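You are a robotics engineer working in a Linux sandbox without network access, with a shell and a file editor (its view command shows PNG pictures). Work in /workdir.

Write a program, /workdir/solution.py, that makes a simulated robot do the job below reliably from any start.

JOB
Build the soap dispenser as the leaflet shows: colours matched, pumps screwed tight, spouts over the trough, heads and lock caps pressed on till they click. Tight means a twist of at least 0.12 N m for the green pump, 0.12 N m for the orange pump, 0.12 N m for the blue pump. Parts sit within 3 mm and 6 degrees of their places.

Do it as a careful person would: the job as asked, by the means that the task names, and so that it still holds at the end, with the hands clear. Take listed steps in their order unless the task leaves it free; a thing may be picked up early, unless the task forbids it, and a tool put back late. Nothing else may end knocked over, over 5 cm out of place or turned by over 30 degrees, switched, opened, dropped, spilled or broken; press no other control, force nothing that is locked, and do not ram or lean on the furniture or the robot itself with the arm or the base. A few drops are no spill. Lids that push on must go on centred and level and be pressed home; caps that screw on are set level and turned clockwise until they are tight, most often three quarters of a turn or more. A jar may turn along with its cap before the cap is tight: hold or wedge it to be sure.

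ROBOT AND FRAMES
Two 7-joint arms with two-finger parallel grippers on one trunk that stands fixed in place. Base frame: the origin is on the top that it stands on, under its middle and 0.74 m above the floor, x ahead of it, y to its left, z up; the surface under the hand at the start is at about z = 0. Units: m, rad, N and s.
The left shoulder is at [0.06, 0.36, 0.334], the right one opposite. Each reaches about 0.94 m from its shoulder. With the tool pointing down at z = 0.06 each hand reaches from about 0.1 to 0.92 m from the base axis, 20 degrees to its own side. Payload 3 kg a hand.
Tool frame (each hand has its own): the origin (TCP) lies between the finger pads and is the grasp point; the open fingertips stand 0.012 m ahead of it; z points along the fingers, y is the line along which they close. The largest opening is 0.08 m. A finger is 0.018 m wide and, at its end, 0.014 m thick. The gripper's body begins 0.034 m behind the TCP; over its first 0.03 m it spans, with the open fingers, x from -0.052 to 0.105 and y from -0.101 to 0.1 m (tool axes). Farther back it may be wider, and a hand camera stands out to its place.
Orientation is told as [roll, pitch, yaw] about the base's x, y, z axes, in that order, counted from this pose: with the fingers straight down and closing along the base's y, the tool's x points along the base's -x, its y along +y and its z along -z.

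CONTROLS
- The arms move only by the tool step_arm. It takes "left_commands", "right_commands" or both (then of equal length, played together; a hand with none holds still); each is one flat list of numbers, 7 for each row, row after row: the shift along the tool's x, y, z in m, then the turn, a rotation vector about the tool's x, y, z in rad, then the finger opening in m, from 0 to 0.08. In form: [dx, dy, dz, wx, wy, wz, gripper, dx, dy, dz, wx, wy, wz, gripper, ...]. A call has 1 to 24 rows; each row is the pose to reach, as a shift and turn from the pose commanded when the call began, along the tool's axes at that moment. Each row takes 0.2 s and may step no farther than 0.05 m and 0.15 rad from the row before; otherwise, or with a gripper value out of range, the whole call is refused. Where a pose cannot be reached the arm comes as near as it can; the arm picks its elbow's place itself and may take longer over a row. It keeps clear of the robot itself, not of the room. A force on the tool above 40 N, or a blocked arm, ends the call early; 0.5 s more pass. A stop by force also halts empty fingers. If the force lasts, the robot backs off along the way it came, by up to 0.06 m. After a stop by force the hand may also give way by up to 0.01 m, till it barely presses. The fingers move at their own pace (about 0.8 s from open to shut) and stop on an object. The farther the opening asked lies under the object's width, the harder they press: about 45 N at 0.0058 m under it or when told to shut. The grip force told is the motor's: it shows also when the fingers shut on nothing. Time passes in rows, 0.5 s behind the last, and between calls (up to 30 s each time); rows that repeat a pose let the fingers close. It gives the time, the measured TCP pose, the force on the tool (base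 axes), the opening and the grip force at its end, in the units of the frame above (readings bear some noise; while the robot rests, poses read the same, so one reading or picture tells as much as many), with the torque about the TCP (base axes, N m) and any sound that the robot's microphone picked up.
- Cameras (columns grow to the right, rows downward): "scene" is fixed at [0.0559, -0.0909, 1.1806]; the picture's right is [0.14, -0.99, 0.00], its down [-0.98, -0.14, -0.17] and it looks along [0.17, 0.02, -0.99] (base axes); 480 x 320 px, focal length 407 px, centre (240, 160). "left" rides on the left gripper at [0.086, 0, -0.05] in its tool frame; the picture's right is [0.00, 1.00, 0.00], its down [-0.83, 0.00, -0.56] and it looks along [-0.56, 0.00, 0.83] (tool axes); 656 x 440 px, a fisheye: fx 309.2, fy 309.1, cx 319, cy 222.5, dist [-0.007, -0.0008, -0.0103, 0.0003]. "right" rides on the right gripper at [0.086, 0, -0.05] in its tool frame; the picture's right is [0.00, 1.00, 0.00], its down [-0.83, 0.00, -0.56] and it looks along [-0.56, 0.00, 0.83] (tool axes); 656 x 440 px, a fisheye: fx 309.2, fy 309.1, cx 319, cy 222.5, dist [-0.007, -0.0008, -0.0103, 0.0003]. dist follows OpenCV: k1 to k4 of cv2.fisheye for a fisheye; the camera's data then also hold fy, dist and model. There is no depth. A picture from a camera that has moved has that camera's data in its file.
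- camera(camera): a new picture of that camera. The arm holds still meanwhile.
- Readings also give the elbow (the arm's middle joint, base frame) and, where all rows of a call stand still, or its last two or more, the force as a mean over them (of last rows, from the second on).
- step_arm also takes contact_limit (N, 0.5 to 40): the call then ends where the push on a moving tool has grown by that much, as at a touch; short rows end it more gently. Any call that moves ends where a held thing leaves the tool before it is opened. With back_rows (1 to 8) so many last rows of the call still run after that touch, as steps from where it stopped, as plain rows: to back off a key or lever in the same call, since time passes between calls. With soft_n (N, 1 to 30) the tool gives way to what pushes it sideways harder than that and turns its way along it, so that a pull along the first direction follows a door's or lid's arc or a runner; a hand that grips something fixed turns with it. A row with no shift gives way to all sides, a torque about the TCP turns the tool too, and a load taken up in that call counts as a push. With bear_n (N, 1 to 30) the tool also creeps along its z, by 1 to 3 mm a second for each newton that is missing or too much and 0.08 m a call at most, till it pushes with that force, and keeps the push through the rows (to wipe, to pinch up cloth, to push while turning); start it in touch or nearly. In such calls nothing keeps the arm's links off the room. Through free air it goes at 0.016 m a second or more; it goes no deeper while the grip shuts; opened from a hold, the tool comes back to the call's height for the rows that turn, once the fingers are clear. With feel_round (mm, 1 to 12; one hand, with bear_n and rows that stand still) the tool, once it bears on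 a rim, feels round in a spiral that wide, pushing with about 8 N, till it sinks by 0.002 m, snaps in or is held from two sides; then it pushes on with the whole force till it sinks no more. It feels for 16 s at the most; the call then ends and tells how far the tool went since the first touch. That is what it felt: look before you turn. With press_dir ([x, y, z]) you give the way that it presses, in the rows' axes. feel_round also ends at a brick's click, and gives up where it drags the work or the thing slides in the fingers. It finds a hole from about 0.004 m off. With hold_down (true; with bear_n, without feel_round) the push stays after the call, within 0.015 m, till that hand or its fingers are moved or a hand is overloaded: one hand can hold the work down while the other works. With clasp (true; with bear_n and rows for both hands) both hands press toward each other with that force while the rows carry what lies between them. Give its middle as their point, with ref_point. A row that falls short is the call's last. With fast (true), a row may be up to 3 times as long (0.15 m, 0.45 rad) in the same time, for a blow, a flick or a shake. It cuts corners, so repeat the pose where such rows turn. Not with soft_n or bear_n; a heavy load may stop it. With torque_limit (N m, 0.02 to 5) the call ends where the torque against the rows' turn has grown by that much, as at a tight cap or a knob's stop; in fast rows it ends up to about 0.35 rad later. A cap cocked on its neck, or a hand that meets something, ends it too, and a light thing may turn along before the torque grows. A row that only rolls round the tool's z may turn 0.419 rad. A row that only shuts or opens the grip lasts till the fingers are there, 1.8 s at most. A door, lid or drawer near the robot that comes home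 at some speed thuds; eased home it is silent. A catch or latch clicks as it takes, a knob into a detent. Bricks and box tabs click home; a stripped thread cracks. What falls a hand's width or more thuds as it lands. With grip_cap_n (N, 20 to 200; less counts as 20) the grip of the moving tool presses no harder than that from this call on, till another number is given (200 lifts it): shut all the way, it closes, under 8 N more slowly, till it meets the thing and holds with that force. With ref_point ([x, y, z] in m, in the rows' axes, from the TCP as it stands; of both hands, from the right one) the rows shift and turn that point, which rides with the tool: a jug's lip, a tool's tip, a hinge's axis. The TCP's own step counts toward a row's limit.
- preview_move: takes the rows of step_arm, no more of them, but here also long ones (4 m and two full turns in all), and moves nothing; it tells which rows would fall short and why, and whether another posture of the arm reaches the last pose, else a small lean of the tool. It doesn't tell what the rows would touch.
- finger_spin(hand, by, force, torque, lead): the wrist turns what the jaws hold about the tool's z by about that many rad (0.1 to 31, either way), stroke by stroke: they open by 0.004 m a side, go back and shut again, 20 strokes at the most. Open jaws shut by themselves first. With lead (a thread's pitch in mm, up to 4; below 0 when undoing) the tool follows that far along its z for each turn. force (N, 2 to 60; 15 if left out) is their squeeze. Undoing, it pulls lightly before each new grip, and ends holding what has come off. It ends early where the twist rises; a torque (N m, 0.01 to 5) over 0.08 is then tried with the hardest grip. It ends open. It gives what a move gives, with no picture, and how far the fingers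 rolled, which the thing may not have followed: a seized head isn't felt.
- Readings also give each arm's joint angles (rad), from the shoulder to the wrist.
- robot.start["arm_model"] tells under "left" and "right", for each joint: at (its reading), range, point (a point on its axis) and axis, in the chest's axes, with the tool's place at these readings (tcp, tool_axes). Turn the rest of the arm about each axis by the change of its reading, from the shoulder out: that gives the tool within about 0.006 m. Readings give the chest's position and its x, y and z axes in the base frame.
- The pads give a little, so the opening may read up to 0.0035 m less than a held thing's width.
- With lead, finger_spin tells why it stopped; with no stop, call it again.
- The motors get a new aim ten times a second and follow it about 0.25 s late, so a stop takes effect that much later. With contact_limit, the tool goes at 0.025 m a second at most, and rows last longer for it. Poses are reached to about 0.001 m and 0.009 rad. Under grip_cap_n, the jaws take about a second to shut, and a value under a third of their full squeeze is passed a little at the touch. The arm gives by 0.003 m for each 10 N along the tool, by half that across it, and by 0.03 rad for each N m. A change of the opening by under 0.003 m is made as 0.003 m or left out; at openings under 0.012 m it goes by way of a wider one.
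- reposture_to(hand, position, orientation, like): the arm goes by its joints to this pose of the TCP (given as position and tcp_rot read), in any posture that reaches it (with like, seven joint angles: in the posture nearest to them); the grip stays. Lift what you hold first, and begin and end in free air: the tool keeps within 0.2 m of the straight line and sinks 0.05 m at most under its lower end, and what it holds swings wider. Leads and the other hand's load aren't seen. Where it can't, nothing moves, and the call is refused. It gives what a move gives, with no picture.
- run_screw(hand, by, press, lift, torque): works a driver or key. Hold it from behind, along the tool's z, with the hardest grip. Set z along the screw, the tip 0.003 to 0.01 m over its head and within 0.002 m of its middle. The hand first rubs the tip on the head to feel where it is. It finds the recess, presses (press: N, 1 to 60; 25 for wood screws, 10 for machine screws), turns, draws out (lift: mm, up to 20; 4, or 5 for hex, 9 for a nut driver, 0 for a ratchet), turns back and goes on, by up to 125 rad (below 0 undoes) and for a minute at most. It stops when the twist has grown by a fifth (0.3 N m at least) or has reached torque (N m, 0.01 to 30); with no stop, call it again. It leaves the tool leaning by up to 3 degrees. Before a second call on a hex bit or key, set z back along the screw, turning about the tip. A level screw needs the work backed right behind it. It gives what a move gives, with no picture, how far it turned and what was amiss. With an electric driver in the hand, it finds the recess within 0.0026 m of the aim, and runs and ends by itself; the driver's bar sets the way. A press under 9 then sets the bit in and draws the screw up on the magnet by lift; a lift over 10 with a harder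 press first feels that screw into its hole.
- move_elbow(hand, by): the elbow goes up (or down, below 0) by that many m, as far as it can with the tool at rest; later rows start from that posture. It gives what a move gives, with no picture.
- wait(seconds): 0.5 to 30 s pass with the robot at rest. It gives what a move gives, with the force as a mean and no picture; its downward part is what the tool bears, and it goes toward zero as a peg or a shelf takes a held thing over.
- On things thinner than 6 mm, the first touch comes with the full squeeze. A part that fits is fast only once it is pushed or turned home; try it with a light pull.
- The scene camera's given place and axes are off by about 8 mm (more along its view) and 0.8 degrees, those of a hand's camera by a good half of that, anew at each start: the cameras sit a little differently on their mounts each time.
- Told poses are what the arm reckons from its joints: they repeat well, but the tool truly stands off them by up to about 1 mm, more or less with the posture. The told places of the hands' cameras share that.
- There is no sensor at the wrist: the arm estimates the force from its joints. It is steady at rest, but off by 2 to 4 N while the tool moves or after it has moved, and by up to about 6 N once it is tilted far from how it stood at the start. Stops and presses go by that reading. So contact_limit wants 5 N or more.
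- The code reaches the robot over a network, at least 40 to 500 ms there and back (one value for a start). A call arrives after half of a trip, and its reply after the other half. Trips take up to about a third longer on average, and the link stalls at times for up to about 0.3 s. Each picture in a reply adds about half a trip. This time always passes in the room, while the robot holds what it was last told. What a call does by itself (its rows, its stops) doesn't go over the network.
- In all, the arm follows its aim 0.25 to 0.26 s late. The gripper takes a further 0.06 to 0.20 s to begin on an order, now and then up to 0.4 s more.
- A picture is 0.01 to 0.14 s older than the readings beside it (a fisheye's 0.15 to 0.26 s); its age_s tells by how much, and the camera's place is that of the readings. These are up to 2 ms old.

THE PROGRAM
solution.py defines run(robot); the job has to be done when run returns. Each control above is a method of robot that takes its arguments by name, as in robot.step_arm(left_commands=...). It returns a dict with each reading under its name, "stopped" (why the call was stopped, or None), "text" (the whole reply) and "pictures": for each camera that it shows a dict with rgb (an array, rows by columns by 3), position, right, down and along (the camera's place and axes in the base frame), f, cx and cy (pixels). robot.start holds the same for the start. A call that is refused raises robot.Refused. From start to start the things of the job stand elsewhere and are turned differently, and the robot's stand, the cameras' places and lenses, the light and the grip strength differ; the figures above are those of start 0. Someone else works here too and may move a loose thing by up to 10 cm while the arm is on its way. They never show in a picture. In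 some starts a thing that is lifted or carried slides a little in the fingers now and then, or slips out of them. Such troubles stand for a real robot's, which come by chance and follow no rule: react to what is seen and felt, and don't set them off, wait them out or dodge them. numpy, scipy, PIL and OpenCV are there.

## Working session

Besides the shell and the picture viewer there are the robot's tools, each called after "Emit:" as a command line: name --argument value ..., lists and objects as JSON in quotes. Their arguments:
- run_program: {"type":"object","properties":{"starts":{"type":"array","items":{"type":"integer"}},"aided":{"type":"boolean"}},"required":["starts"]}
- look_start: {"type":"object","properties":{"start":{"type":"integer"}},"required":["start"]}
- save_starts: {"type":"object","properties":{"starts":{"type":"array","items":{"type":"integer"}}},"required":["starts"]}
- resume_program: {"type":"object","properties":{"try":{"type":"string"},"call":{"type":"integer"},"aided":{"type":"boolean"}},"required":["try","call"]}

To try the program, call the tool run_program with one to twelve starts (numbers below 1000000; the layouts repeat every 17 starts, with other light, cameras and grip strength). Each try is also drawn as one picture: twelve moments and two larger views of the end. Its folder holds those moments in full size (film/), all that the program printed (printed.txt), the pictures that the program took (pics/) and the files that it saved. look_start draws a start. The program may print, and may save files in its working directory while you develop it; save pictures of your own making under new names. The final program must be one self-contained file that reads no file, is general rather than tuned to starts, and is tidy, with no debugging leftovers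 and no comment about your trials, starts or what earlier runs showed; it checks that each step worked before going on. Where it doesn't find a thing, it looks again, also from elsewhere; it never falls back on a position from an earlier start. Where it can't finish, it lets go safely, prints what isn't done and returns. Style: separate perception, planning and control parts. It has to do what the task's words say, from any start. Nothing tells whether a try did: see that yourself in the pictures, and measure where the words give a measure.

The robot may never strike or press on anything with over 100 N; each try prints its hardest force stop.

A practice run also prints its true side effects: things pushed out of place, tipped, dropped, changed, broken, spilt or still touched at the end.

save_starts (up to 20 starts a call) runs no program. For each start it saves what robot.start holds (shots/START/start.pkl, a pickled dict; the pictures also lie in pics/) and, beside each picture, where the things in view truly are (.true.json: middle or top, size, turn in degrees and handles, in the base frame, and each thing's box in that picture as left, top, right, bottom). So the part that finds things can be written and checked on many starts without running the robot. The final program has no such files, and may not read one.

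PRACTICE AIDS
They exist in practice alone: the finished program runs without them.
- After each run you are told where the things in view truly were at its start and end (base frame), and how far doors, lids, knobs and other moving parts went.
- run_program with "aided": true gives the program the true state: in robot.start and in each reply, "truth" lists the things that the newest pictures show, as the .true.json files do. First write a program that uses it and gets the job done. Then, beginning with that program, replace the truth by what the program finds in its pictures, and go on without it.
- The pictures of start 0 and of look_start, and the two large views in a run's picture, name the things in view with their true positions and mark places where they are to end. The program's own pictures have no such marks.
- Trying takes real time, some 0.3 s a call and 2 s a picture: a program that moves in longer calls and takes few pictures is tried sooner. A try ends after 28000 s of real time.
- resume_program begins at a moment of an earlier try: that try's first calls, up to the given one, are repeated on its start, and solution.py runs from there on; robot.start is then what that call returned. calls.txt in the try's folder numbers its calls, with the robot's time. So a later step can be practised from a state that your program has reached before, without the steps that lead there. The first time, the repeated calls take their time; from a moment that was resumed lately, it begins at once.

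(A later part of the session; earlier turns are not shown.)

Emit:
run_program --starts '[126,127,128,129,130,131,132,133,134,135,136,137]'

```text
start 126: the program ran to its end; ended at 1890 s after 1085 calls; force stops 0; side effects: none; picture: runs/050_start126/film.png
truly, at the start (base frame, m): dispenser stand middle [0.287, -0.059, 0.054], turned -83.0 degrees; green square bottle middle [0.421, 0.222, 0.051], turned -165.0 degrees; green name plate middle [0.285, 0.132, 0.022], turned -100.0 degrees; orange square bottle middle [0.424, 0.108, 0.051], turned -32.0 degrees; orange name plate middle [0.296, 0.201, 0.022], turned -100.0 degrees; blue square bottle middle [0.022, 0.102, 0.051], turned -167.0 degrees; blue name plate middle [0.308, 0.27, 0.022], turned -100.0 degrees; lock bar middle [0.415, -0.134, 0.015], turned -90.0 degrees; drip trough middle [0.117, 0.024, 0.009], turned 75.0 degrees; green pump middle [0.437, -0.493, 0.076], turned -91.0 degrees; green pump head middle [0.177, -0.121, 0.01], turned 173.0 degrees; orange pump middle [0.44, -0.353, 0.076], turned -91.0 degrees; orange pump head middle [0.085, -0.166, 0.01], turned -132.0 degrees; blue pump middle [0.438, -0.423, 0.076], turned -91.0 degrees; blue pump head middle [0.269, -0.591, 0.01], turned -145.0 degrees; lock cap middle [0.362, -0.283, 0.01], turned 172.0 degrees
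truly, at the end (base frame, m): dispenser stand middle [0.287, -0.059, 0.054], turned -83.0 degrees; green square bottle middle [0.306, 0.009, 0.061], turned -173.0 degrees; green name plate middle [0.27, 0.005, 0.026], turned -83.0 degrees; orange square bottle middle [0.313, -0.057, 0.061], turned 6.0 degrees; orange name plate middle [0.278, -0.061, 0.026], turned 97.0 degrees; blue square bottle middle [0.322, -0.122, 0.061], turned -173.0 degrees; blue name plate middle [0.286, -0.125, 0.026], turned -84.0 degrees; lock bar middle [0.313, -0.057, 0.095], turned -83.0 degrees; drip trough middle [0.25, -0.063, 0.019], turned -83.0 degrees; green pump middle [0.306, 0.009, 0.086], turned -114.0 degrees; green pump head middle [0.286, 0.006, 0.136], turned -83.0 degrees; orange pump middle [0.313, -0.057, 0.086], turned 5.0 degrees; orange pump head middle [0.293, -0.058, 0.136], turned -85.0 degrees; blue pump middle [0.322, -0.122, 0.086], turned -10.0 degrees; blue pump head middle [0.302, -0.124, 0.136], turned -83.0 degrees; lock cap middle [0.327, -0.168, 0.108], turned -139.0 degrees
blue bottle: the left arm finds no free path
lock bar: something is in the way
the dispenser is built

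start 127: the program crashed; ended at 1793 s after 919 calls; force stops 0; side effects: none; picture: runs/050_start127/film.png
truly, at the start (base frame, m): dispenser stand middle [0.285, -0.265, 0.054], turned -96.0 degrees; green square bottle middle [0.468, -0.093, 0.051], turned 82.0 degrees; green name plate middle [0.265, 0.014, 0.022], turned -101.0 degrees; orange square bottle middle [0.569, 0.103, 0.051], turned 46.0 degrees; orange name plate middle [0.278, 0.082, 0.022], turned -101.0 degrees; blue square bottle middle [0.368, 0.181, 0.051], turned -99.0 degrees; blue name plate middle [0.291, 0.151, 0.022], turned -101.0 degrees; lock bar middle [0.455, -0.261, 0.015], turned -91.0 degrees; drip trough middle [0.48, 0.012, 0.009], turned 174.0 degrees; green pump middle [0.401, -0.637, 0.076], turned -85.0 degrees; green pump head middle [0.113, -0.55, 0.01], turned 47.0 degrees; orange pump middle [0.389, -0.498, 0.076], turned -85.0 degrees; orange pump head middle [0.165, -0.72, 0.01], turned -65.0 degrees; blue pump middle [0.395, -0.567, 0.076], turned -85.0 degrees; blue pump head middle [0.107, -0.22, 0.01], turned -156.0 degrees; lock cap middle [0.391, -0.359, 0.01], turned -69.0 degrees
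truly, at the end (base frame, m): dispenser stand middle [0.284, -0.265, 0.054], turned -96.0 degrees; green square bottle middle [0.318, -0.203, 0.061], turned 173.0 degrees; green name plate middle [0.283, -0.199, 0.026], turned -96.0 degrees; orange square bottle middle [0.311, -0.268, 0.061], turned -97.0 degrees; orange name plate middle [0.275, -0.265, 0.026], turned 84.0 degrees; blue square bottle middle [0.303, -0.334, 0.061], turned -8.0 degrees; blue name plate middle [0.268, -0.331, 0.026], turned 84.0 degrees; lock bar middle [0.311, -0.268, 0.095], turned -96.0 degrees; drip trough middle [0.247, -0.261, 0.019], turned 84.0 degrees; green pump middle [0.318, -0.203, 0.086], turned -32.0 degrees; green pump head middle [0.298, -0.2, 0.137], turned -97.0 degrees; orange pump middle [0.311, -0.268, 0.086], turned -108.0 degrees; orange pump head middle [0.291, -0.266, 0.136], turned -96.0 degrees; blue pump middle [0.303, -0.334, 0.086], turned -93.0 degrees; blue pump head middle [0.474, -0.005, 0.01], turned 45.0 degrees; lock cap middle [0.323, -0.156, 0.108], turned -45.0 degrees
trough: the fingers missed it
Traceback (most recent call last):
  File "solution.py", line 3011, in run
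    builder.build()
    ~~~~~~~~~~~~~^^
  File "solution.py", line 2638, in build
    if all(self.persist(self.install, part) for part in self.world.parts):
       ~~~^^^^^^^^^^^^^^^^^^^^^^^^^^^^^^^^^^^^^^^^^^^^^^^^^^^^^^^^^^^^^^^
  File "solution.py", line 2638, in <genexpr>
    if all(self.persist(self.install, part) for part in self.world.parts):
           ~~~~~~~~~~~~^^^^^^^^^^^^^^^^^^^^
  File "solution.py", line 2649, in persist
    step(part)
    ~~~~^^^^^^
  File "solution.py", line 2658, in install
    self.carry(part)
    ~~~~~~~~~~^^^^^^
  File "solution.py", line 2700, in carry
    if not self.take(way):
           ~~~~~~~~~^^^^^
  File "solution.py", line 2725, in take
    if not examine(world, part, views + [hand.look()]):
           ~~~~~~~^^^^^^^^^^^^^^^^^^^^^^^^^^^^^^^^^^^^
  File "solution.py", line 1585, in examine
    part.pose, part.askew = fit_head(world, part, views)
                            ~~~~~~~~^^^^^^^^^^^^^^^^^^^^
  File "solution.py", line 1562, in fit_head
    level = max((fitted(rest, False) for rest in [UPRIGHT] + [ON_THE_BOARD] * boarded), key=lambda found: found.support)
                                                             ~~~~~~~~~~~~~~~^~~~~~~~~
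TypeError: can't multiply sequence by non-int of type 'numpy.bool'

start 128: the program ran to its end; ended at 1501 s after 826 calls; force stops 0; side effects: none; picture: runs/050_start128/film.png
truly, at the start (base frame, m): dispenser stand middle [0.327, 0.226, 0.054], turned -93.0 degrees; green square bottle middle [0.559, 0.633, 0.051], turned 45.0 degrees; green name plate middle [0.206, 0.404, 0.022], turned -84.0 degrees; orange square bottle middle [0.175, 0.225, 0.051], turned 139.0 degrees; orange name plate middle [0.199, 0.474, 0.022], turned -84.0 degrees; blue square bottle middle [0.443, 0.628, 0.051], turned 27.0 degrees; blue name plate middle [0.192, 0.543, 0.022], turned -84.0 degrees; lock bar middle [0.455, 0.248, 0.015], turned -86.0 degrees; drip trough middle [0.324, 0.587, 0.009], turned 103.0 degrees; green pump middle [0.373, -0.169, 0.076], turned -85.0 degrees; green pump head middle [0.196, -0.093, 0.01], turned 134.0 degrees; orange pump middle [0.361, -0.029, 0.076], turned -85.0 degrees; orange pump head middle [0.455, 0.006, 0.01], turned -28.0 degrees; blue pump middle [0.367, -0.099, 0.076], turned -85.0 degrees; blue pump head middle [0.151, 0.099, 0.01], turned -49.0 degrees; lock cap middle [0.167, 0.61, 0.01], turned 133.0 degrees
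truly, at the end (base frame, m): dispenser stand middle [0.327, 0.226, 0.054], turned -93.0 degrees; green square bottle middle [0.559, 0.633, 0.051], turned 45.0 degrees; green name plate middle [0.321, 0.292, 0.026], turned 87.0 degrees; orange square bottle middle [0.175, 0.225, 0.051], turned 139.0 degrees; orange name plate middle [0.135, 0.416, 0.002], turned -55.0 degrees; blue square bottle middle [0.443, 0.628, 0.051], turned 27.0 degrees; blue name plate middle [0.14, 0.747, 0.002], turned 180.0 degrees; lock bar middle [0.541, 0.49, 0.003], turned 0.0 degrees; drip trough middle [0.324, 0.587, 0.009], turned 103.0 degrees; green pump middle [0.373, -0.169, 0.076], turned -85.0 degrees; green pump head middle [0.196, -0.093, 0.01], turned 134.0 degrees; orange pump middle [0.361, -0.029, 0.076], turned -85.0 degrees; orange pump head middle [0.455, 0.006, 0.01], turned -28.0 degrees; blue pump middle [0.367, -0.099, 0.076], turned -85.0 degrees; blue pump head middle [0.151, 0.099, 0.01], turned -49.0 degrees; lock cap middle [0.167, 0.61, 0.01], turned 133.0 degrees
green name plate: it does not sit well
orange name plate: something is in the way
orange name plate: the orange name plate has slipped out of the fingers
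orange name plate: no hand can get at it
orange name plate: no hand can get at it
orange name plate: no hand can get at it
orange name plate: no hand can get at it
orange name plate: no hand can get at it
orange name plate: no hand can get at it
orange name plate: no hand can get at it
orange name plate: no hand can get at it
orange name plate: no hand can get at it
orange name plate: no hand can get at it
not done: orange name plate, blue name plate, trough, green bottle, orange bottle, blue bottle, lock bar, lock cap, lock cap, green pump, orange pump, blue pump, green pump head, orange pump head, blue pump head

start 129: the program ran to its end; ended at 1905 s after 1112 calls; force stops 0; side effects: none; picture: runs/050_start129/film.png
truly, at the start (base frame, m): dispenser stand middle [0.318, -0.13, 0.054], turned -93.0 degrees; green square bottle middle [0.399, 0.172, 0.051], turned -15.0 degrees; green name plate middle [0.191, 0.104, 0.022], turned -57.0 degrees; orange square bottle middle [0.42, 0.087, 0.051], turned 73.0 degrees; orange name plate middle [0.152, 0.163, 0.022], turned -57.0 degrees; blue square bottle middle [0.158, -0.057, 0.051], turned -91.0 degrees; blue name plate middle [0.114, 0.221, 0.022], turned -57.0 degrees; lock bar middle [0.461, -0.153, 0.015], turned -98.0 degrees; drip trough middle [0.299, 0.139, 0.009], turned -64.0 degrees; green pump middle [0.35, -0.568, 0.076], turned -96.0 degrees; green pump head middle [0.191, -0.393, 0.01], turned -51.0 degrees; orange pump middle [0.364, -0.429, 0.076], turned -96.0 degrees; orange pump head middle [0.175, -0.249, 0.01], turned -87.0 degrees; blue pump middle [0.357, -0.499, 0.076], turned -96.0 degrees; blue pump head middle [0.354, -0.332, 0.01], turned -31.0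 degrees; lock cap middle [0.242, -0.32, 0.01], turned -107.0 degrees
truly, at the end (base frame, m): dispenser stand middle [0.318, -0.13, 0.054], turned -93.0 degrees; green square bottle middle [0.349, -0.066, 0.061], turned -3.0 degrees; green name plate middle [0.313, -0.062, 0.026], turned -93.0 degrees; orange square bottle middle [0.345, -0.132, 0.061], turned 87.0 degrees; orange name plate middle [0.309, -0.129, 0.026], turned 87.0 degrees; blue square bottle middle [0.341, -0.198, 0.061], turned -3.0 degrees; blue name plate middle [0.305, -0.196, 0.026], turned 87.0 degrees; lock bar middle [0.345, -0.132, 0.095], turned 87.0 degrees; drip trough middle [0.282, -0.128, 0.019], turned 87.0 degrees; green pump middle [0.349, -0.066, 0.086], turned -9.0 degrees; green pump head middle [0.328, -0.065, 0.136], turned -92.0 degrees; orange pump middle [0.345, -0.132, 0.086], turned -113.0 degrees; orange pump head middle [0.325, -0.131, 0.136], turned -93.0 degrees; blue pump middle [0.341, -0.198, 0.086], turned -113.0 degrees; blue pump head middle [0.321, -0.197, 0.136], turned -93.0 degrees; lock cap middle [0.339, -0.244, 0.108], turned -110.0 degrees
lock bar: the lock bar is not seen where it should be
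lock bar: it does not go into its seat
the dispenser is built

start 130: the program crashed; ended at 1787 s after 823 calls; force stops 1, the hardest at 40 N; side effects: none; picture: runs/050_start130/film.png
truly, at the start (base frame, m): dispenser stand middle [0.335, -0.043, 0.054], turned -90.0 degrees; green square bottle middle [0.438, 0.453, 0.051], turned -146.0 degrees; green name plate middle [0.205, 0.188, 0.022], turned -100.0 degrees; orange square bottle middle [0.341, 0.188, 0.051], turned -162.0 degrees; orange name plate middle [0.217, 0.257, 0.022], turned -100.0 degrees; blue square bottle middle [0.424, 0.139, 0.051], turned -164.0 degrees; blue name plate middle [0.229, 0.326, 0.022], turned -100.0 degrees; lock bar middle [0.459, -0.055, 0.015], turned -87.0 degrees; drip trough middle [0.127, 0.101, 0.009], turned 90.0 degrees; green pump middle [0.379, -0.442, 0.076], turned -113.0 degrees; green pump head middle [0.124, -0.164, 0.01], turned -82.0 degrees; orange pump middle [0.432, -0.313, 0.076], turned -113.0 degrees; orange pump head middle [0.233, -0.364, 0.008], turned -137.0 degrees; blue pump middle [0.405, -0.378, 0.076], turned -113.0 degrees; blue pump head middle [0.195, -0.26, 0.01], turned 10.0 degrees; lock cap middle [0.195, -0.037, 0.01], turned -126.0 degrees
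truly, at the end (base frame, m): dispenser stand middle [0.335, -0.044, 0.054], turned -90.0 degrees; green square bottle middle [0.363, 0.022, 0.061], turned 180.0 degrees; green name plate middle [0.326, 0.022, 0.026], turned -90.0 degrees; orange square bottle middle [0.362, -0.044, 0.061], turned 178.0 degrees; orange name plate middle [0.325, -0.044, 0.026], turned -90.0 degrees; blue square bottle middle [0.361, -0.11, 0.061], turned 88.0 degrees; blue name plate middle [0.326, -0.11, 0.026], turned 90.0 degrees; lock bar middle [0.362, -0.044, 0.095], turned -90.0 degrees; drip trough middle [0.299, -0.043, 0.019], turned -90.0 degrees; green pump middle [0.363, 0.022, 0.086], turned -38.0 degrees; green pump head middle [0.342, 0.022, 0.136], turned -90.0 degrees; orange pump middle [0.362, -0.044, 0.086], turned -55.0 degrees; orange pump head middle [0.599, -0.526, 0.01], turned 90.0 degrees; blue pump middle [0.361, -0.11, 0.086], turned -115.0 degrees; blue pump head middle [0.195, -0.26, 0.01], turned 10.0 degrees; lock cap middle [0.362, 0.069, 0.108], turned -156.0 degrees
Traceback (most recent call last):
  File "solution.py", line 3011, in run
    builder.build()
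    ~~~~~~~~~~~~~^^
  File "solution.py", line 2638, in build
    if all(self.persist(self.install, part) for part in self.world.parts):
       ~~~^^^^^^^^^^^^^^^^^^^^^^^^^^^^^^^^^^^^^^^^^^^^^^^^^^^^^^^^^^^^^^^
  File "solution.py", line 2638, in <genexpr>
    if all(self.persist(self.install, part) for part in self.world.parts):
           ~~~~~~~~~~~~^^^^^^^^^^^^^^^^^^^^
  File "solution.py", line 2649, in persist
    step(part)
    ~~~~^^^^^^
  File "solution.py", line 2658, in install
    self.carry(part)
    ~~~~~~~~~~^^^^^^
  File "solution.py", line 2700, in carry
    if not self.take(way):
           ~~~~~~~~~^^^^^
  File "solution.py", line 2725, in take
    if not examine(world, part, views + [hand.look()]):
           ~~~~~~~^^^^^^^^^^^^^^^^^^^^^^^^^^^^^^^^^^^^
  File "solution.py", line 1585, in examine
    part.pose, part.askew = fit_head(world, part, views)
                            ~~~~~~~~^^^^^^^^^^^^^^^^^^^^
  File "solution.py", line 1562, in fit_head
    level = max((fitted(rest, False) for rest in [UPRIGHT] + [ON_THE_BOARD] * boarded), key=lambda found: found.support)
                                                             ~~~~~~~~~~~~~~~^~~~~~~~~
TypeError: can't multiply sequence by non-int of type 'numpy.bool'

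start 131: the program ran to its end; ended at 1704 s after 1003 calls; force stops 1, the hardest at 40 N; side effects: none; picture: runs/050_start131/film.png
truly, at the start (base frame, m): dispenser stand middle [0.28, -0.239, 0.054], turned -85.0 degrees; green square bottle middle [0.254, -0.053, 0.051], turned 15.0 degrees; green name plate middle [0.083, -0.098, 0.022], turned -99.0 degrees; orange square bottle middle [0.395, 0.16, 0.051], turned -103.0 degrees; orange name plate middle [0.093, -0.029, 0.022], turned -99.0 degrees; blue square bottle middle [0.302, 0.187, 0.051], turned -36.0 degrees; blue name plate middle [0.104, 0.04, 0.022], turned -99.0 degrees; lock bar middle [0.424, -0.221, 0.015], turned -95.0 degrees; drip trough middle [0.486, 0.036, 0.009], turned -101.0 degrees; green pump middle [0.369, -0.576, 0.076], turned -94.0 degrees; green pump head middle [0.128, -0.19, 0.01], turned 173.0 degrees; orange pump middle [0.378, -0.436, 0.076], turned -94.0 degrees; orange pump head middle [0.476, -0.511, 0.01], turned 141.0 degrees; blue pump middle [0.374, -0.506, 0.076], turned -94.0 degrees; blue pump head middle [0.361, -0.707, 0.01], turned -172.0 degrees; lock cap middle [0.461, -0.381, 0.01], turned -127.0 degrees
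truly, at the end (base frame, m): dispenser stand middle [0.279, -0.239, 0.054], turned -85.0 degrees; green square bottle middle [0.3, -0.172, 0.061], turned -175.0 degrees; green name plate middle [0.264, -0.173, 0.026], turned 94.0 degrees; orange square bottle middle [0.306, -0.237, 0.061], turned -176.0 degrees; orange name plate middle [0.27, -0.239, 0.026], turned -86.0 degrees; blue square bottle middle [0.311, -0.302, 0.061], turned 94.0 degrees; blue name plate middle [0.275, -0.306, 0.026], turned -85.0 degrees; lock bar middle [0.306, -0.237, 0.095], turned -85.0 degrees; drip trough middle [0.242, -0.241, 0.019], turned -85.0 degrees; green pump middle [0.3, -0.172, 0.086], turned -15.0 degrees; green pump head middle [0.279, -0.173, 0.136], turned -85.0 degrees; orange pump middle [0.306, -0.237, 0.086], turned -105.0 degrees; orange pump head middle [0.286, -0.239, 0.136], turned -84.0 degrees; blue pump middle [0.311, -0.302, 0.086], turned -60.0 degrees; blue pump head middle [0.291, -0.304, 0.137], turned -85.0 degrees; lock cap middle [0.315, -0.349, 0.108], turned -108.0 degrees
the dispenser is built

start 132: the program crashed; ended at 1805 s after 1006 calls; force stops 0; side effects: none; picture: runs/050_start132/film.png
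truly, at the start (base frame, m): dispenser stand middle [0.294, 0.168, 0.054], turned -88.0 degrees; green square bottle middle [0.447, 0.514, 0.051], turned 83.0 degrees; green name plate middle [0.218, 0.394, 0.022], turned -92.0 degrees; orange square bottle middle [0.382, 0.438, 0.051], turned 113.0 degrees; orange name plate middle [0.221, 0.464, 0.022], turned -92.0 degrees; blue name plate middle [0.223, 0.534, 0.022], turned -92.0 degrees; lock bar middle [0.456, 0.213, 0.015], turned -96.0 degrees; drip trough middle [0.334, 0.648, 0.009], turned 88.0 degrees; green pump middle [0.359, -0.242, 0.076], turned -87.0 degrees; green pump head middle [0.481, -0.156, 0.01], turned 10.0 degrees; orange pump middle [0.351, -0.102, 0.076], turned -87.0 degrees; orange pump head middle [0.323, -0.323, 0.01], turned 78.0 degrees; blue pump middle [0.355, -0.172, 0.076], turned -87.0 degrees; blue pump head middle [0.167, -0.014, 0.01], turned 135.0 degrees; lock cap middle [0.185, 0.208, 0.01], turned -41.0 degrees; lock cap middle [0.068, 0.061, 0.01], turned 171.0 degrees
truly, at the end (base frame, m): dispenser stand middle [0.293, 0.167, 0.054], turned -87.0 degrees; green square bottle middle [0.317, 0.234, 0.061], turned 1.0 degrees; green name plate middle [0.281, 0.233, 0.026], turned -87.0 degrees; orange square bottle middle [0.32, 0.168, 0.061], turned 1.0 degrees; orange name plate middle [0.284, 0.167, 0.026], turned -87.0 degrees; blue square bottle middle [0.323, 0.102, 0.061], turned -179.0 degrees; blue name plate middle [0.286, 0.101, 0.026], turned -88.0 degrees; lock bar middle [0.32, 0.168, 0.095], turned 92.0 degrees; drip trough middle [0.257, 0.166, 0.019], turned -88.0 degrees; green pump middle [0.317, 0.234, 0.086], turned -72.0 degrees;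 green pump head middle [0.44, 0.477, 0.01], turned 91.0 degrees; orange pump middle [0.32, 0.168, 0.086], turned -11.0 degrees; orange pump head middle [0.323, -0.323, 0.01], turned 78.0 degrees; blue pump middle [0.323, 0.102, 0.086], turned -161.0 degrees; blue pump head middle [0.167, -0.014, 0.01], turned 135.0 degrees; lock cap middle [0.315, 0.281, 0.109], turned 8.0 degrees
orange name plate: it does not sit well
blue name plate: the blue name plate is not seen where it should be
Traceback (most recent call last):
  File "solution.py", line 3011, in run
    builder.build()
    ~~~~~~~~~~~~~^^
  File "solution.py", line 2638, in build
    if all(self.persist(self.install, part) for part in self.world.parts):
       ~~~^^^^^^^^^^^^^^^^^^^^^^^^^^^^^^^^^^^^^^^^^^^^^^^^^^^^^^^^^^^^^^^
  File "solution.py", line 2638, in <genexpr>
    if all(self.persist(self.install, part) for part in self.world.parts):
           ~~~~~~~~~~~~^^^^^^^^^^^^^^^^^^^^
  File "solution.py", line 2649, in persist
    step(part)
    ~~~~^^^^^^
  File "solution.py", line 2658, in install
    self.carry(part)
    ~~~~~~~~~~^^^^^^
  File "solution.py", line 2700, in carry
    if not self.take(way):
           ~~~~~~~~~^^^^^
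  File "solution.py", line 2725, in take
    if not examine(world, part, views + [hand.look()]):
           ~~~~~~~^^^^^^^^^^^^^^^^^^^^^^^^^^^^^^^^^^^^
  File "solution.py", line 1585, in examine
    part.pose, part.askew = fit_head(world, part, views)
                            ~~~~~~~~^^^^^^^^^^^^^^^^^^^^
  File "solution.py", line 1562, in fit_head
    level = max((fitted(rest, False) for rest in [UPRIGHT] + [ON_THE_BOARD] * boarded), key=lambda found: found.support)
                                                             ~~~~~~~~~~~~~~~^~~~~~~~~
TypeError: can't multiply sequence by non-int of type 'numpy.bool'

start 133: the program crashed; ended at 1482 s after 868 calls; force stops 0; side effects: none; picture: runs/050_start133/film.png
truly, at the start (base frame, m): dispenser stand middle [0.309, 0.141, 0.054], turned -93.0 degrees; green square bottle middle [0.441, 0.486, 0.051], turned -52.0 degrees; green name plate middle [0.209, 0.395, 0.022], turned -96.0 degrees; orange square bottle middle [0.145, 0.208, 0.051], turned 110.0 degrees; orange name plate middle [0.216, 0.465, 0.022], turned -96.0 degrees; blue square bottle middle [0.514, 0.568, 0.051], turned -119.0 degrees; blue name plate middle [0.223, 0.534, 0.022], turned -96.0 degrees; lock bar middle [0.435, 0.157, 0.015], turned -94.0 degrees; drip trough middle [0.391, 0.35, 0.009], turned -5.0 degrees; green pump middle [0.395, -0.213, 0.076], turned -90.0 degrees; green pump head middle [0.489, -0.184, 0.01], turned -179.0 degrees; orange pump middle [0.394, -0.073, 0.076], turned -90.0 degrees; orange pump head middle [0.2, -0.068, 0.01], turned -78.0 degrees; blue pump middle [0.394, -0.143, 0.076], turned -90.0 degrees; blue pump head middle [0.178, 0.103, 0.01], turned 138.0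 degrees; lock cap middle [0.322, -0.12, 0.01], turned 110.0 degrees
truly, at the end (base frame, m): dispenser stand middle [0.308, 0.14, 0.054], turned -93.0 degrees; green square bottle middle [0.338, 0.204, 0.061], turned 175.0 degrees; green name plate middle [0.303, 0.207, 0.026], turned 86.0 degrees; orange square bottle middle [0.334, 0.139, 0.061], turned 85.0 degrees; orange name plate middle [0.299, 0.14, 0.026], turned 87.0 degrees; blue square bottle middle [0.331, 0.073, 0.061], turned 175.0 degrees; blue name plate middle [0.295, 0.074, 0.026], turned -93.0 degrees; lock bar middle [0.335, 0.138, 0.095], turned -93.0 degrees; drip trough middle [0.271, 0.143, 0.019], turned -93.0 degrees; green pump middle [0.338, 0.204, 0.086], turned -110.0 degrees; green pump head middle [0.394, 0.444, 0.01], turned 134.0 degrees; orange pump middle [0.334, 0.139, 0.086], turned -94.0 degrees; orange pump head middle [0.2, -0.068, 0.01], turned -78.0 degrees; blue pump middle [0.331, 0.073, 0.086], turned -35.0 degrees; blue pump head middle [0.178, 0.103, 0.01], turned 138.0 degrees; lock cap middle [0.328, 0.026, 0.108], turned -58.0 degrees
Traceback (most recent call last):
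  File "solution.py", line 3011, in run
    builder.build()
    ~~~~~~~~~~~~~^^
  File "solution.py", line 2638, in build
    if all(self.persist(self.install, part) for part in self.world.parts):
       ~~~^^^^^^^^^^^^^^^^^^^^^^^^^^^^^^^^^^^^^^^^^^^^^^^^^^^^^^^^^^^^^^^
  File "solution.py", line 2638, in <genexpr>
    if all(self.persist(self.install, part) for part in self.world.parts):
           ~~~~~~~~~~~~^^^^^^^^^^^^^^^^^^^^
  File "solution.py", line 2649, in persist
    step(part)
    ~~~~^^^^^^
  File "solution.py", line 2658, in install
    self.carry(part)
    ~~~~~~~~~~^^^^^^
  File "solution.py", line 2700, in carry
    if not self.take(way):
           ~~~~~~~~~^^^^^
  File "solution.py", line 2725, in take
    if not examine(world, part, views + [hand.look()]):
           ~~~~~~~^^^^^^^^^^^^^^^^^^^^^^^^^^^^^^^^^^^^
  File "solution.py", line 1585, in examine
    part.pose, part.askew = fit_head(world, part, views)
                            ~~~~~~~~^^^^^^^^^^^^^^^^^^^^
  File "solution.py", line 1562, in fit_head
    level = max((fitted(rest, False) for rest in [UPRIGHT] + [ON_THE_BOARD] * boarded), key=lambda found: found.support)
                                                             ~~~~~~~~~~~~~~~^~~~~~~~~
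TypeError: can't multiply sequence by non-int of type 'numpy.bool'

start 134: the program ran to its end; ended at 1633 s after 962 calls; force stops 0; side effects: none; picture: runs/050_start134/film.png
truly, at the start (base frame, m): dispenser stand middle [0.305, -0.179, 0.054], turned -101.0 degrees; green name plate middle [0.233, 0.09, 0.022], turned -91.0 degrees; orange square bottle middle [0.463, 0.204, 0.051], turned -127.0 degrees; blue square bottle middle [0.413, 0.286, 0.051], turned -70.0 degrees; lock bar middle [0.467, -0.083, 0.015], turned -89.0 degrees; drip trough middle [0.312, 0.134, 0.009], turned 99.0 degrees; green pump middle [0.356, -0.555, 0.076], turned -94.0 degrees; green pump head middle [0.12, -0.497, 0.01], turned 19.0 degrees; orange pump middle [0.365, -0.415, 0.076], turned -94.0 degrees; orange pump head middle [0.493, -0.312, 0.01], turned -134.0 degrees; blue pump middle [0.36, -0.485, 0.076], turned -94.0 degrees; lock cap middle [0.225, -0.006, 0.01], turned -63.0 degrees; dispenser leaflet middle [0.629, -0.038, 0.133], turned -89.0 degrees; pump rest middle [0.36, -0.485, 0.045], turned -94.0 degrees; head board middle [0.273, -0.45, 0.008], turned -90.0 degrees; bar rest middle [0.467, -0.083, 0.006], turned -89.0 degrees
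truly, at the end (base frame, m): dispenser stand middle [0.305, -0.179, 0.054], turned -101.0 degrees; green square bottle middle [0.344, -0.119, 0.061], turned -102.0 degrees; green name plate middle [0.308, -0.113, 0.026], turned -101.0 degrees; orange square bottle middle [0.331, -0.184, 0.061], turned 169.0 degrees; orange name plate middle [0.296, -0.178, 0.026], turned 79.0 degrees; blue square bottle middle [0.318, -0.249, 0.061], turned -10.0 degrees; blue name plate middle [0.283, -0.241, 0.026], turned -101.0 degrees; lock bar middle [0.331, -0.184, 0.095], turned -101.0 degrees; drip trough middle [0.269, -0.172, 0.019], turned 79.0 degrees; green pump middle [0.344, -0.119, 0.086], turned -45.0 degrees; green pump head middle [0.324, -0.115, 0.136], turned -102.0 degrees; orange pump middle [0.331, -0.184, 0.086], turned -76.0 degrees; orange pump head middle [0.311, -0.18, 0.136], turned -100.0 degrees; blue pump middle [0.318, -0.249, 0.086], turned -16.0 degrees; blue pump head middle [0.298, -0.245, 0.135], turned -101.0 degrees; lock cap middle [0.353, -0.073, 0.109], turned -103.0 degrees
orange name plate: it does not sit well
the dispenser is built

start 135: the program ran to its end; ended at 1715 s after 878 calls; force stops 0; side effects: none; picture: runs/050_start135/film.png
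truly, at the start (base frame, m): dispenser stand middle [0.33, 0.25, 0.054], turned -95.0 degrees; green square bottle middle [0.295, 0.683, 0.051], turned 65.0 degrees; green name plate middle [0.096, 0.497, 0.022], turned -122.0 degrees; orange square bottle middle [0.403, 0.635, 0.051], turned 99.0 degrees; orange name plate middle [0.134, 0.556, 0.022], turned -122.0 degrees; blue square bottle middle [0.576, 0.564, 0.051], turned -42.0 degrees; blue name plate middle [0.171, 0.615, 0.022], turned -122.0 degrees; lock bar middle [0.457, 0.247, 0.015], turned -93.0 degrees; drip trough middle [0.41, 0.494, 0.009], turned -59.0 degrees; green pump middle [0.349, -0.083, 0.076], turned -94.0 degrees; green pump head middle [0.49, -0.009, 0.01], turned -157.0 degrees; orange pump middle [0.359, 0.056, 0.076], turned -94.0 degrees; orange pump head middle [0.157, 0.122, 0.01], turned -25.0 degrees; blue pump middle [0.354, -0.013, 0.076], turned -94.0 degrees; blue pump head middle [0.173, 0.262, 0.01], turned -160.0 degrees; lock cap middle [0.214, 0.332, 0.01], turned 7.0 degrees
truly, at the end (base frame, m): dispenser stand middle [0.33, 0.25, 0.054], turned -95.0 degrees; green square bottle middle [0.361, 0.314, 0.061], turned -95.0 degrees; green name plate middle [0.326, 0.316, 0.026], turned 85.0 degrees; orange square bottle middle [0.356, 0.248, 0.061], turned -5.0 degrees; orange name plate middle [0.32, 0.25, 0.026], turned 85.0 degrees; blue square bottle middle [0.35, 0.182, 0.061], turned 85.0 degrees; blue name plate middle [0.315, 0.185, 0.026], turned -95.0 degrees; lock bar middle [0.356, 0.248, 0.095], turned 85.0 degrees; drip trough middle [0.294, 0.252, 0.019], turned 85.0 degrees; green pump middle [0.361, 0.314, 0.086], turned -114.0 degrees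; green pump head middle [0.341, 0.316, 0.136], turned -95.0 degrees; orange pump middle [0.356, 0.248, 0.086], turned -100.0 degrees; orange pump head middle [0.336, 0.25, 0.136], turned -95.0 degrees; blue pump middle [0.35, 0.182, 0.086], turned -69.0 degrees; blue pump head middle [0.33, 0.184, 0.136], turned -95.0 degrees; lock cap middle [0.365, 0.36, 0.108], turned -63.0 degrees
the dispenser is built

start 136: the program crashed; ended at 1590 s after 945 calls; force stops 0; side effects: none; picture: runs/050_start136/film.png
truly, at the start (base frame, m): dispenser stand middle [0.287, -0.115, 0.054], turned -98.0 degrees; green square bottle middle [0.342, 0.374, 0.051], turned -97.0 degrees; green name plate middle [0.235, 0.123, 0.022], turned -103.0 degrees; orange square bottle middle [0.157, 0.097, 0.051], turned 57.0 degrees; orange name plate middle [0.251, 0.191, 0.022], turned -103.0 degrees; blue square bottle middle [0.544, 0.278, 0.051], turned 27.0 degrees; blue name plate middle [0.267, 0.259, 0.022], turned -103.0 degrees; lock bar middle [0.42, -0.141, 0.015], turned -87.0 degrees; drip trough middle [0.419, 0.169, 0.009], turned -95.0 degrees; green pump middle [0.377, -0.501, 0.076], turned -84.0 degrees; green pump head middle [0.209, -0.626, 0.01], turned -15.0 degrees; orange pump middle [0.362, -0.362, 0.076], turned -84.0 degrees; orange pump head middle [0.466, -0.326, 0.01], turned 48.0 degrees; blue pump middle [0.369, -0.431, 0.076], turned -84.0 degrees; blue pump head middle [0.193, -0.505, 0.009], turned -110.0 degrees; lock cap middle [0.261, 0.046, 0.01], turned 110.0 degrees
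truly, at the end (base frame, m): dispenser stand middle [0.287, -0.115, 0.054], turned -98.0 degrees; green square bottle middle [0.322, -0.052, 0.061], turned 82.0 degrees; green name plate middle [0.286, -0.048, 0.026], turned 82.0 degrees; orange square bottle middle [0.313, -0.118, 0.061], turned 82.0 degrees; orange name plate middle [0.277, -0.114, 0.026], turned -98.0 degrees; blue square bottle middle [0.304, -0.184, 0.061], turned -10.0 degrees; blue name plate middle [0.269, -0.178, 0.026], turned 82.0 degrees; lock bar middle [0.314, -0.117, 0.095], turned 82.0 degrees; drip trough middle [0.251, -0.111, 0.019], turned -98.0 degrees; green pump middle [0.322, -0.052, 0.086], turned -25.0 degrees; green pump head middle [0.302, -0.049, 0.136], turned -98.0 degrees; orange pump middle [0.313, -0.118, 0.086], turned -108.0 degrees; orange pump head middle [0.293, -0.115, 0.136], turned -98.0 degrees; blue pump middle [0.304, -0.184, 0.086], turned -18.0 degrees; blue pump head middle [0.583, -0.572, 0.01], turned 177.0 degrees; lock cap middle [0.298, -0.23, 0.108], turned -28.0 degrees
Traceback (most recent call last):
  File "solution.py", line 3011, in run
    builder.build()
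    ~~~~~~~~~~~~~^^
  File "solution.py", line 2638, in build
    if all(self.persist(self.install, part) for part in self.world.parts):
       ~~~^^^^^^^^^^^^^^^^^^^^^^^^^^^^^^^^^^^^^^^^^^^^^^^^^^^^^^^^^^^^^^^
  File "solution.py", line 2638, in <genexpr>
    if all(self.persist(self.install, part) for part in self.world.parts):
           ~~~~~~~~~~~~^^^^^^^^^^^^^^^^^^^^
  File "solution.py", line 2649, in persist
    step(part)
    ~~~~^^^^^^
  File "solution.py", line 2658, in install
    self.carry(part)
    ~~~~~~~~~~^^^^^^
  File "solution.py", line 2700, in carry
    if not self.take(way):
           ~~~~~~~~~^^^^^
  File "solution.py", line 2725, in take
    if not examine(world, part, views + [hand.look()]):
           ~~~~~~~^^^^^^^^^^^^^^^^^^^^^^^^^^^^^^^^^^^^
  File "solution.py", line 1585, in examine
    part.pose, part.askew = fit_head(world, part, views)
                            ~~~~~~~~^^^^^^^^^^^^^^^^^^^^
  File "solution.py", line 1562, in fit_head
    level = max((fitted(rest, False) for rest in [UPRIGHT] + [ON_THE_BOARD] * boarded), key=lambda found: found.support)
                                                             ~~~~~~~~~~~~~~~^~~~~~~~~
TypeError: can't multiply sequence by non-int of type 'numpy.bool'

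start 137: the program ran to its end; ended at 2176 s after 1323 calls; force stops 0; side effects: none; picture: runs/050_start137/film.png
truly, at the start (base frame, m): dispenser stand middle [0.262, 0.3, 0.054], turned -90.0 degrees; green square bottle middle [0.29, 0.499, 0.051], turned -82.0 degrees; green name plate middle [0.159, 0.501, 0.022], turned -88.0 degrees; orange square bottle middle [0.067, 0.619, 0.051], turned 82.0 degrees; orange name plate middle [0.158, 0.571, 0.022], turned -88.0 degrees; blue square bottle middle [0.334, 0.579, 0.051], turned -34.0 degrees; blue name plate middle [0.156, 0.641, 0.022], turned -88.0 degrees; lock bar middle [0.404, 0.255, 0.015], turned -94.0 degrees; drip trough middle [0.227, 0.612, 0.009], turned 94.0 degrees; green pump middle [0.309, -0.079, 0.076], turned -97.0 degrees; green pump head middle [0.026, 0.176, 0.01], turned 179.0 degrees; orange pump middle [0.327, 0.06, 0.076], turned -97.0 degrees; orange pump head middle [0.151, 0.123, 0.01], turned -7.0 degrees; blue pump middle [0.318, -0.009, 0.076], turned -97.0 degrees; blue pump head middle [0.456, -0.018, 0.01], turned -132.0 degrees; lock cap middle [0.398, 0.455, 0.01], turned -175.0 degrees
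truly, at the end (base frame, m): dispenser stand middle [0.262, 0.3, 0.054], turned -90.0 degrees; green square bottle middle [0.288, 0.366, 0.061], turned -90.0 degrees; green name plate middle [0.252, 0.366, 0.026], turned -90.0 degrees; orange square bottle middle [0.288, 0.299, 0.061], turned -90.0 degrees; orange name plate middle [0.252, 0.3, 0.026], turned -90.0 degrees; blue square bottle middle [0.288, 0.234, 0.061], turned -180.0 degrees; blue name plate middle [0.252, 0.234, 0.026], turned 90.0 degrees; lock bar middle [0.287, 0.299, 0.095], turned -90.0 degrees; drip trough middle [0.225, 0.3, 0.019], turned -90.0 degrees; green pump middle [0.309, -0.079, 0.076], turned -97.0 degrees; green pump head middle [0.026, 0.176, 0.01], turned 179.0 degrees; orange pump middle [0.327, 0.06, 0.076], turned -97.0 degrees; orange pump head middle [0.151, 0.123, 0.01], turned -7.0 degrees; blue pump middle [0.318, -0.009, 0.076], turned -97.0 degrees; blue pump head middle [0.456, -0.018, 0.01], turned -132.0 degrees; lock cap middle [0.398, 0.455, 0.01], turned -175.0 degrees
green name plate: something is in the way
green name plate: something is in the way
a view is left out: the left arm finds no free path
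orange name plate: it does not sit well
blue name plate: the left arm finds no free path
lock cap: the lock cap is not seen where it should be
lock cap: no hand can get at it
lock cap: no hand can get at it
lock cap: no hand can get at it
lock cap: no hand can get at it
lock cap: no hand can get at it
lock cap: no hand can get at it
lock cap: no hand can get at it
lock cap: no hand can get at it
lock cap: no hand can get at it
lock cap: no hand can get at it
lock cap: no hand can get at it
not done: lock cap, lock cap, green pump, orange pump, blue pump, green pump head, orange pump head, blue pump head
```

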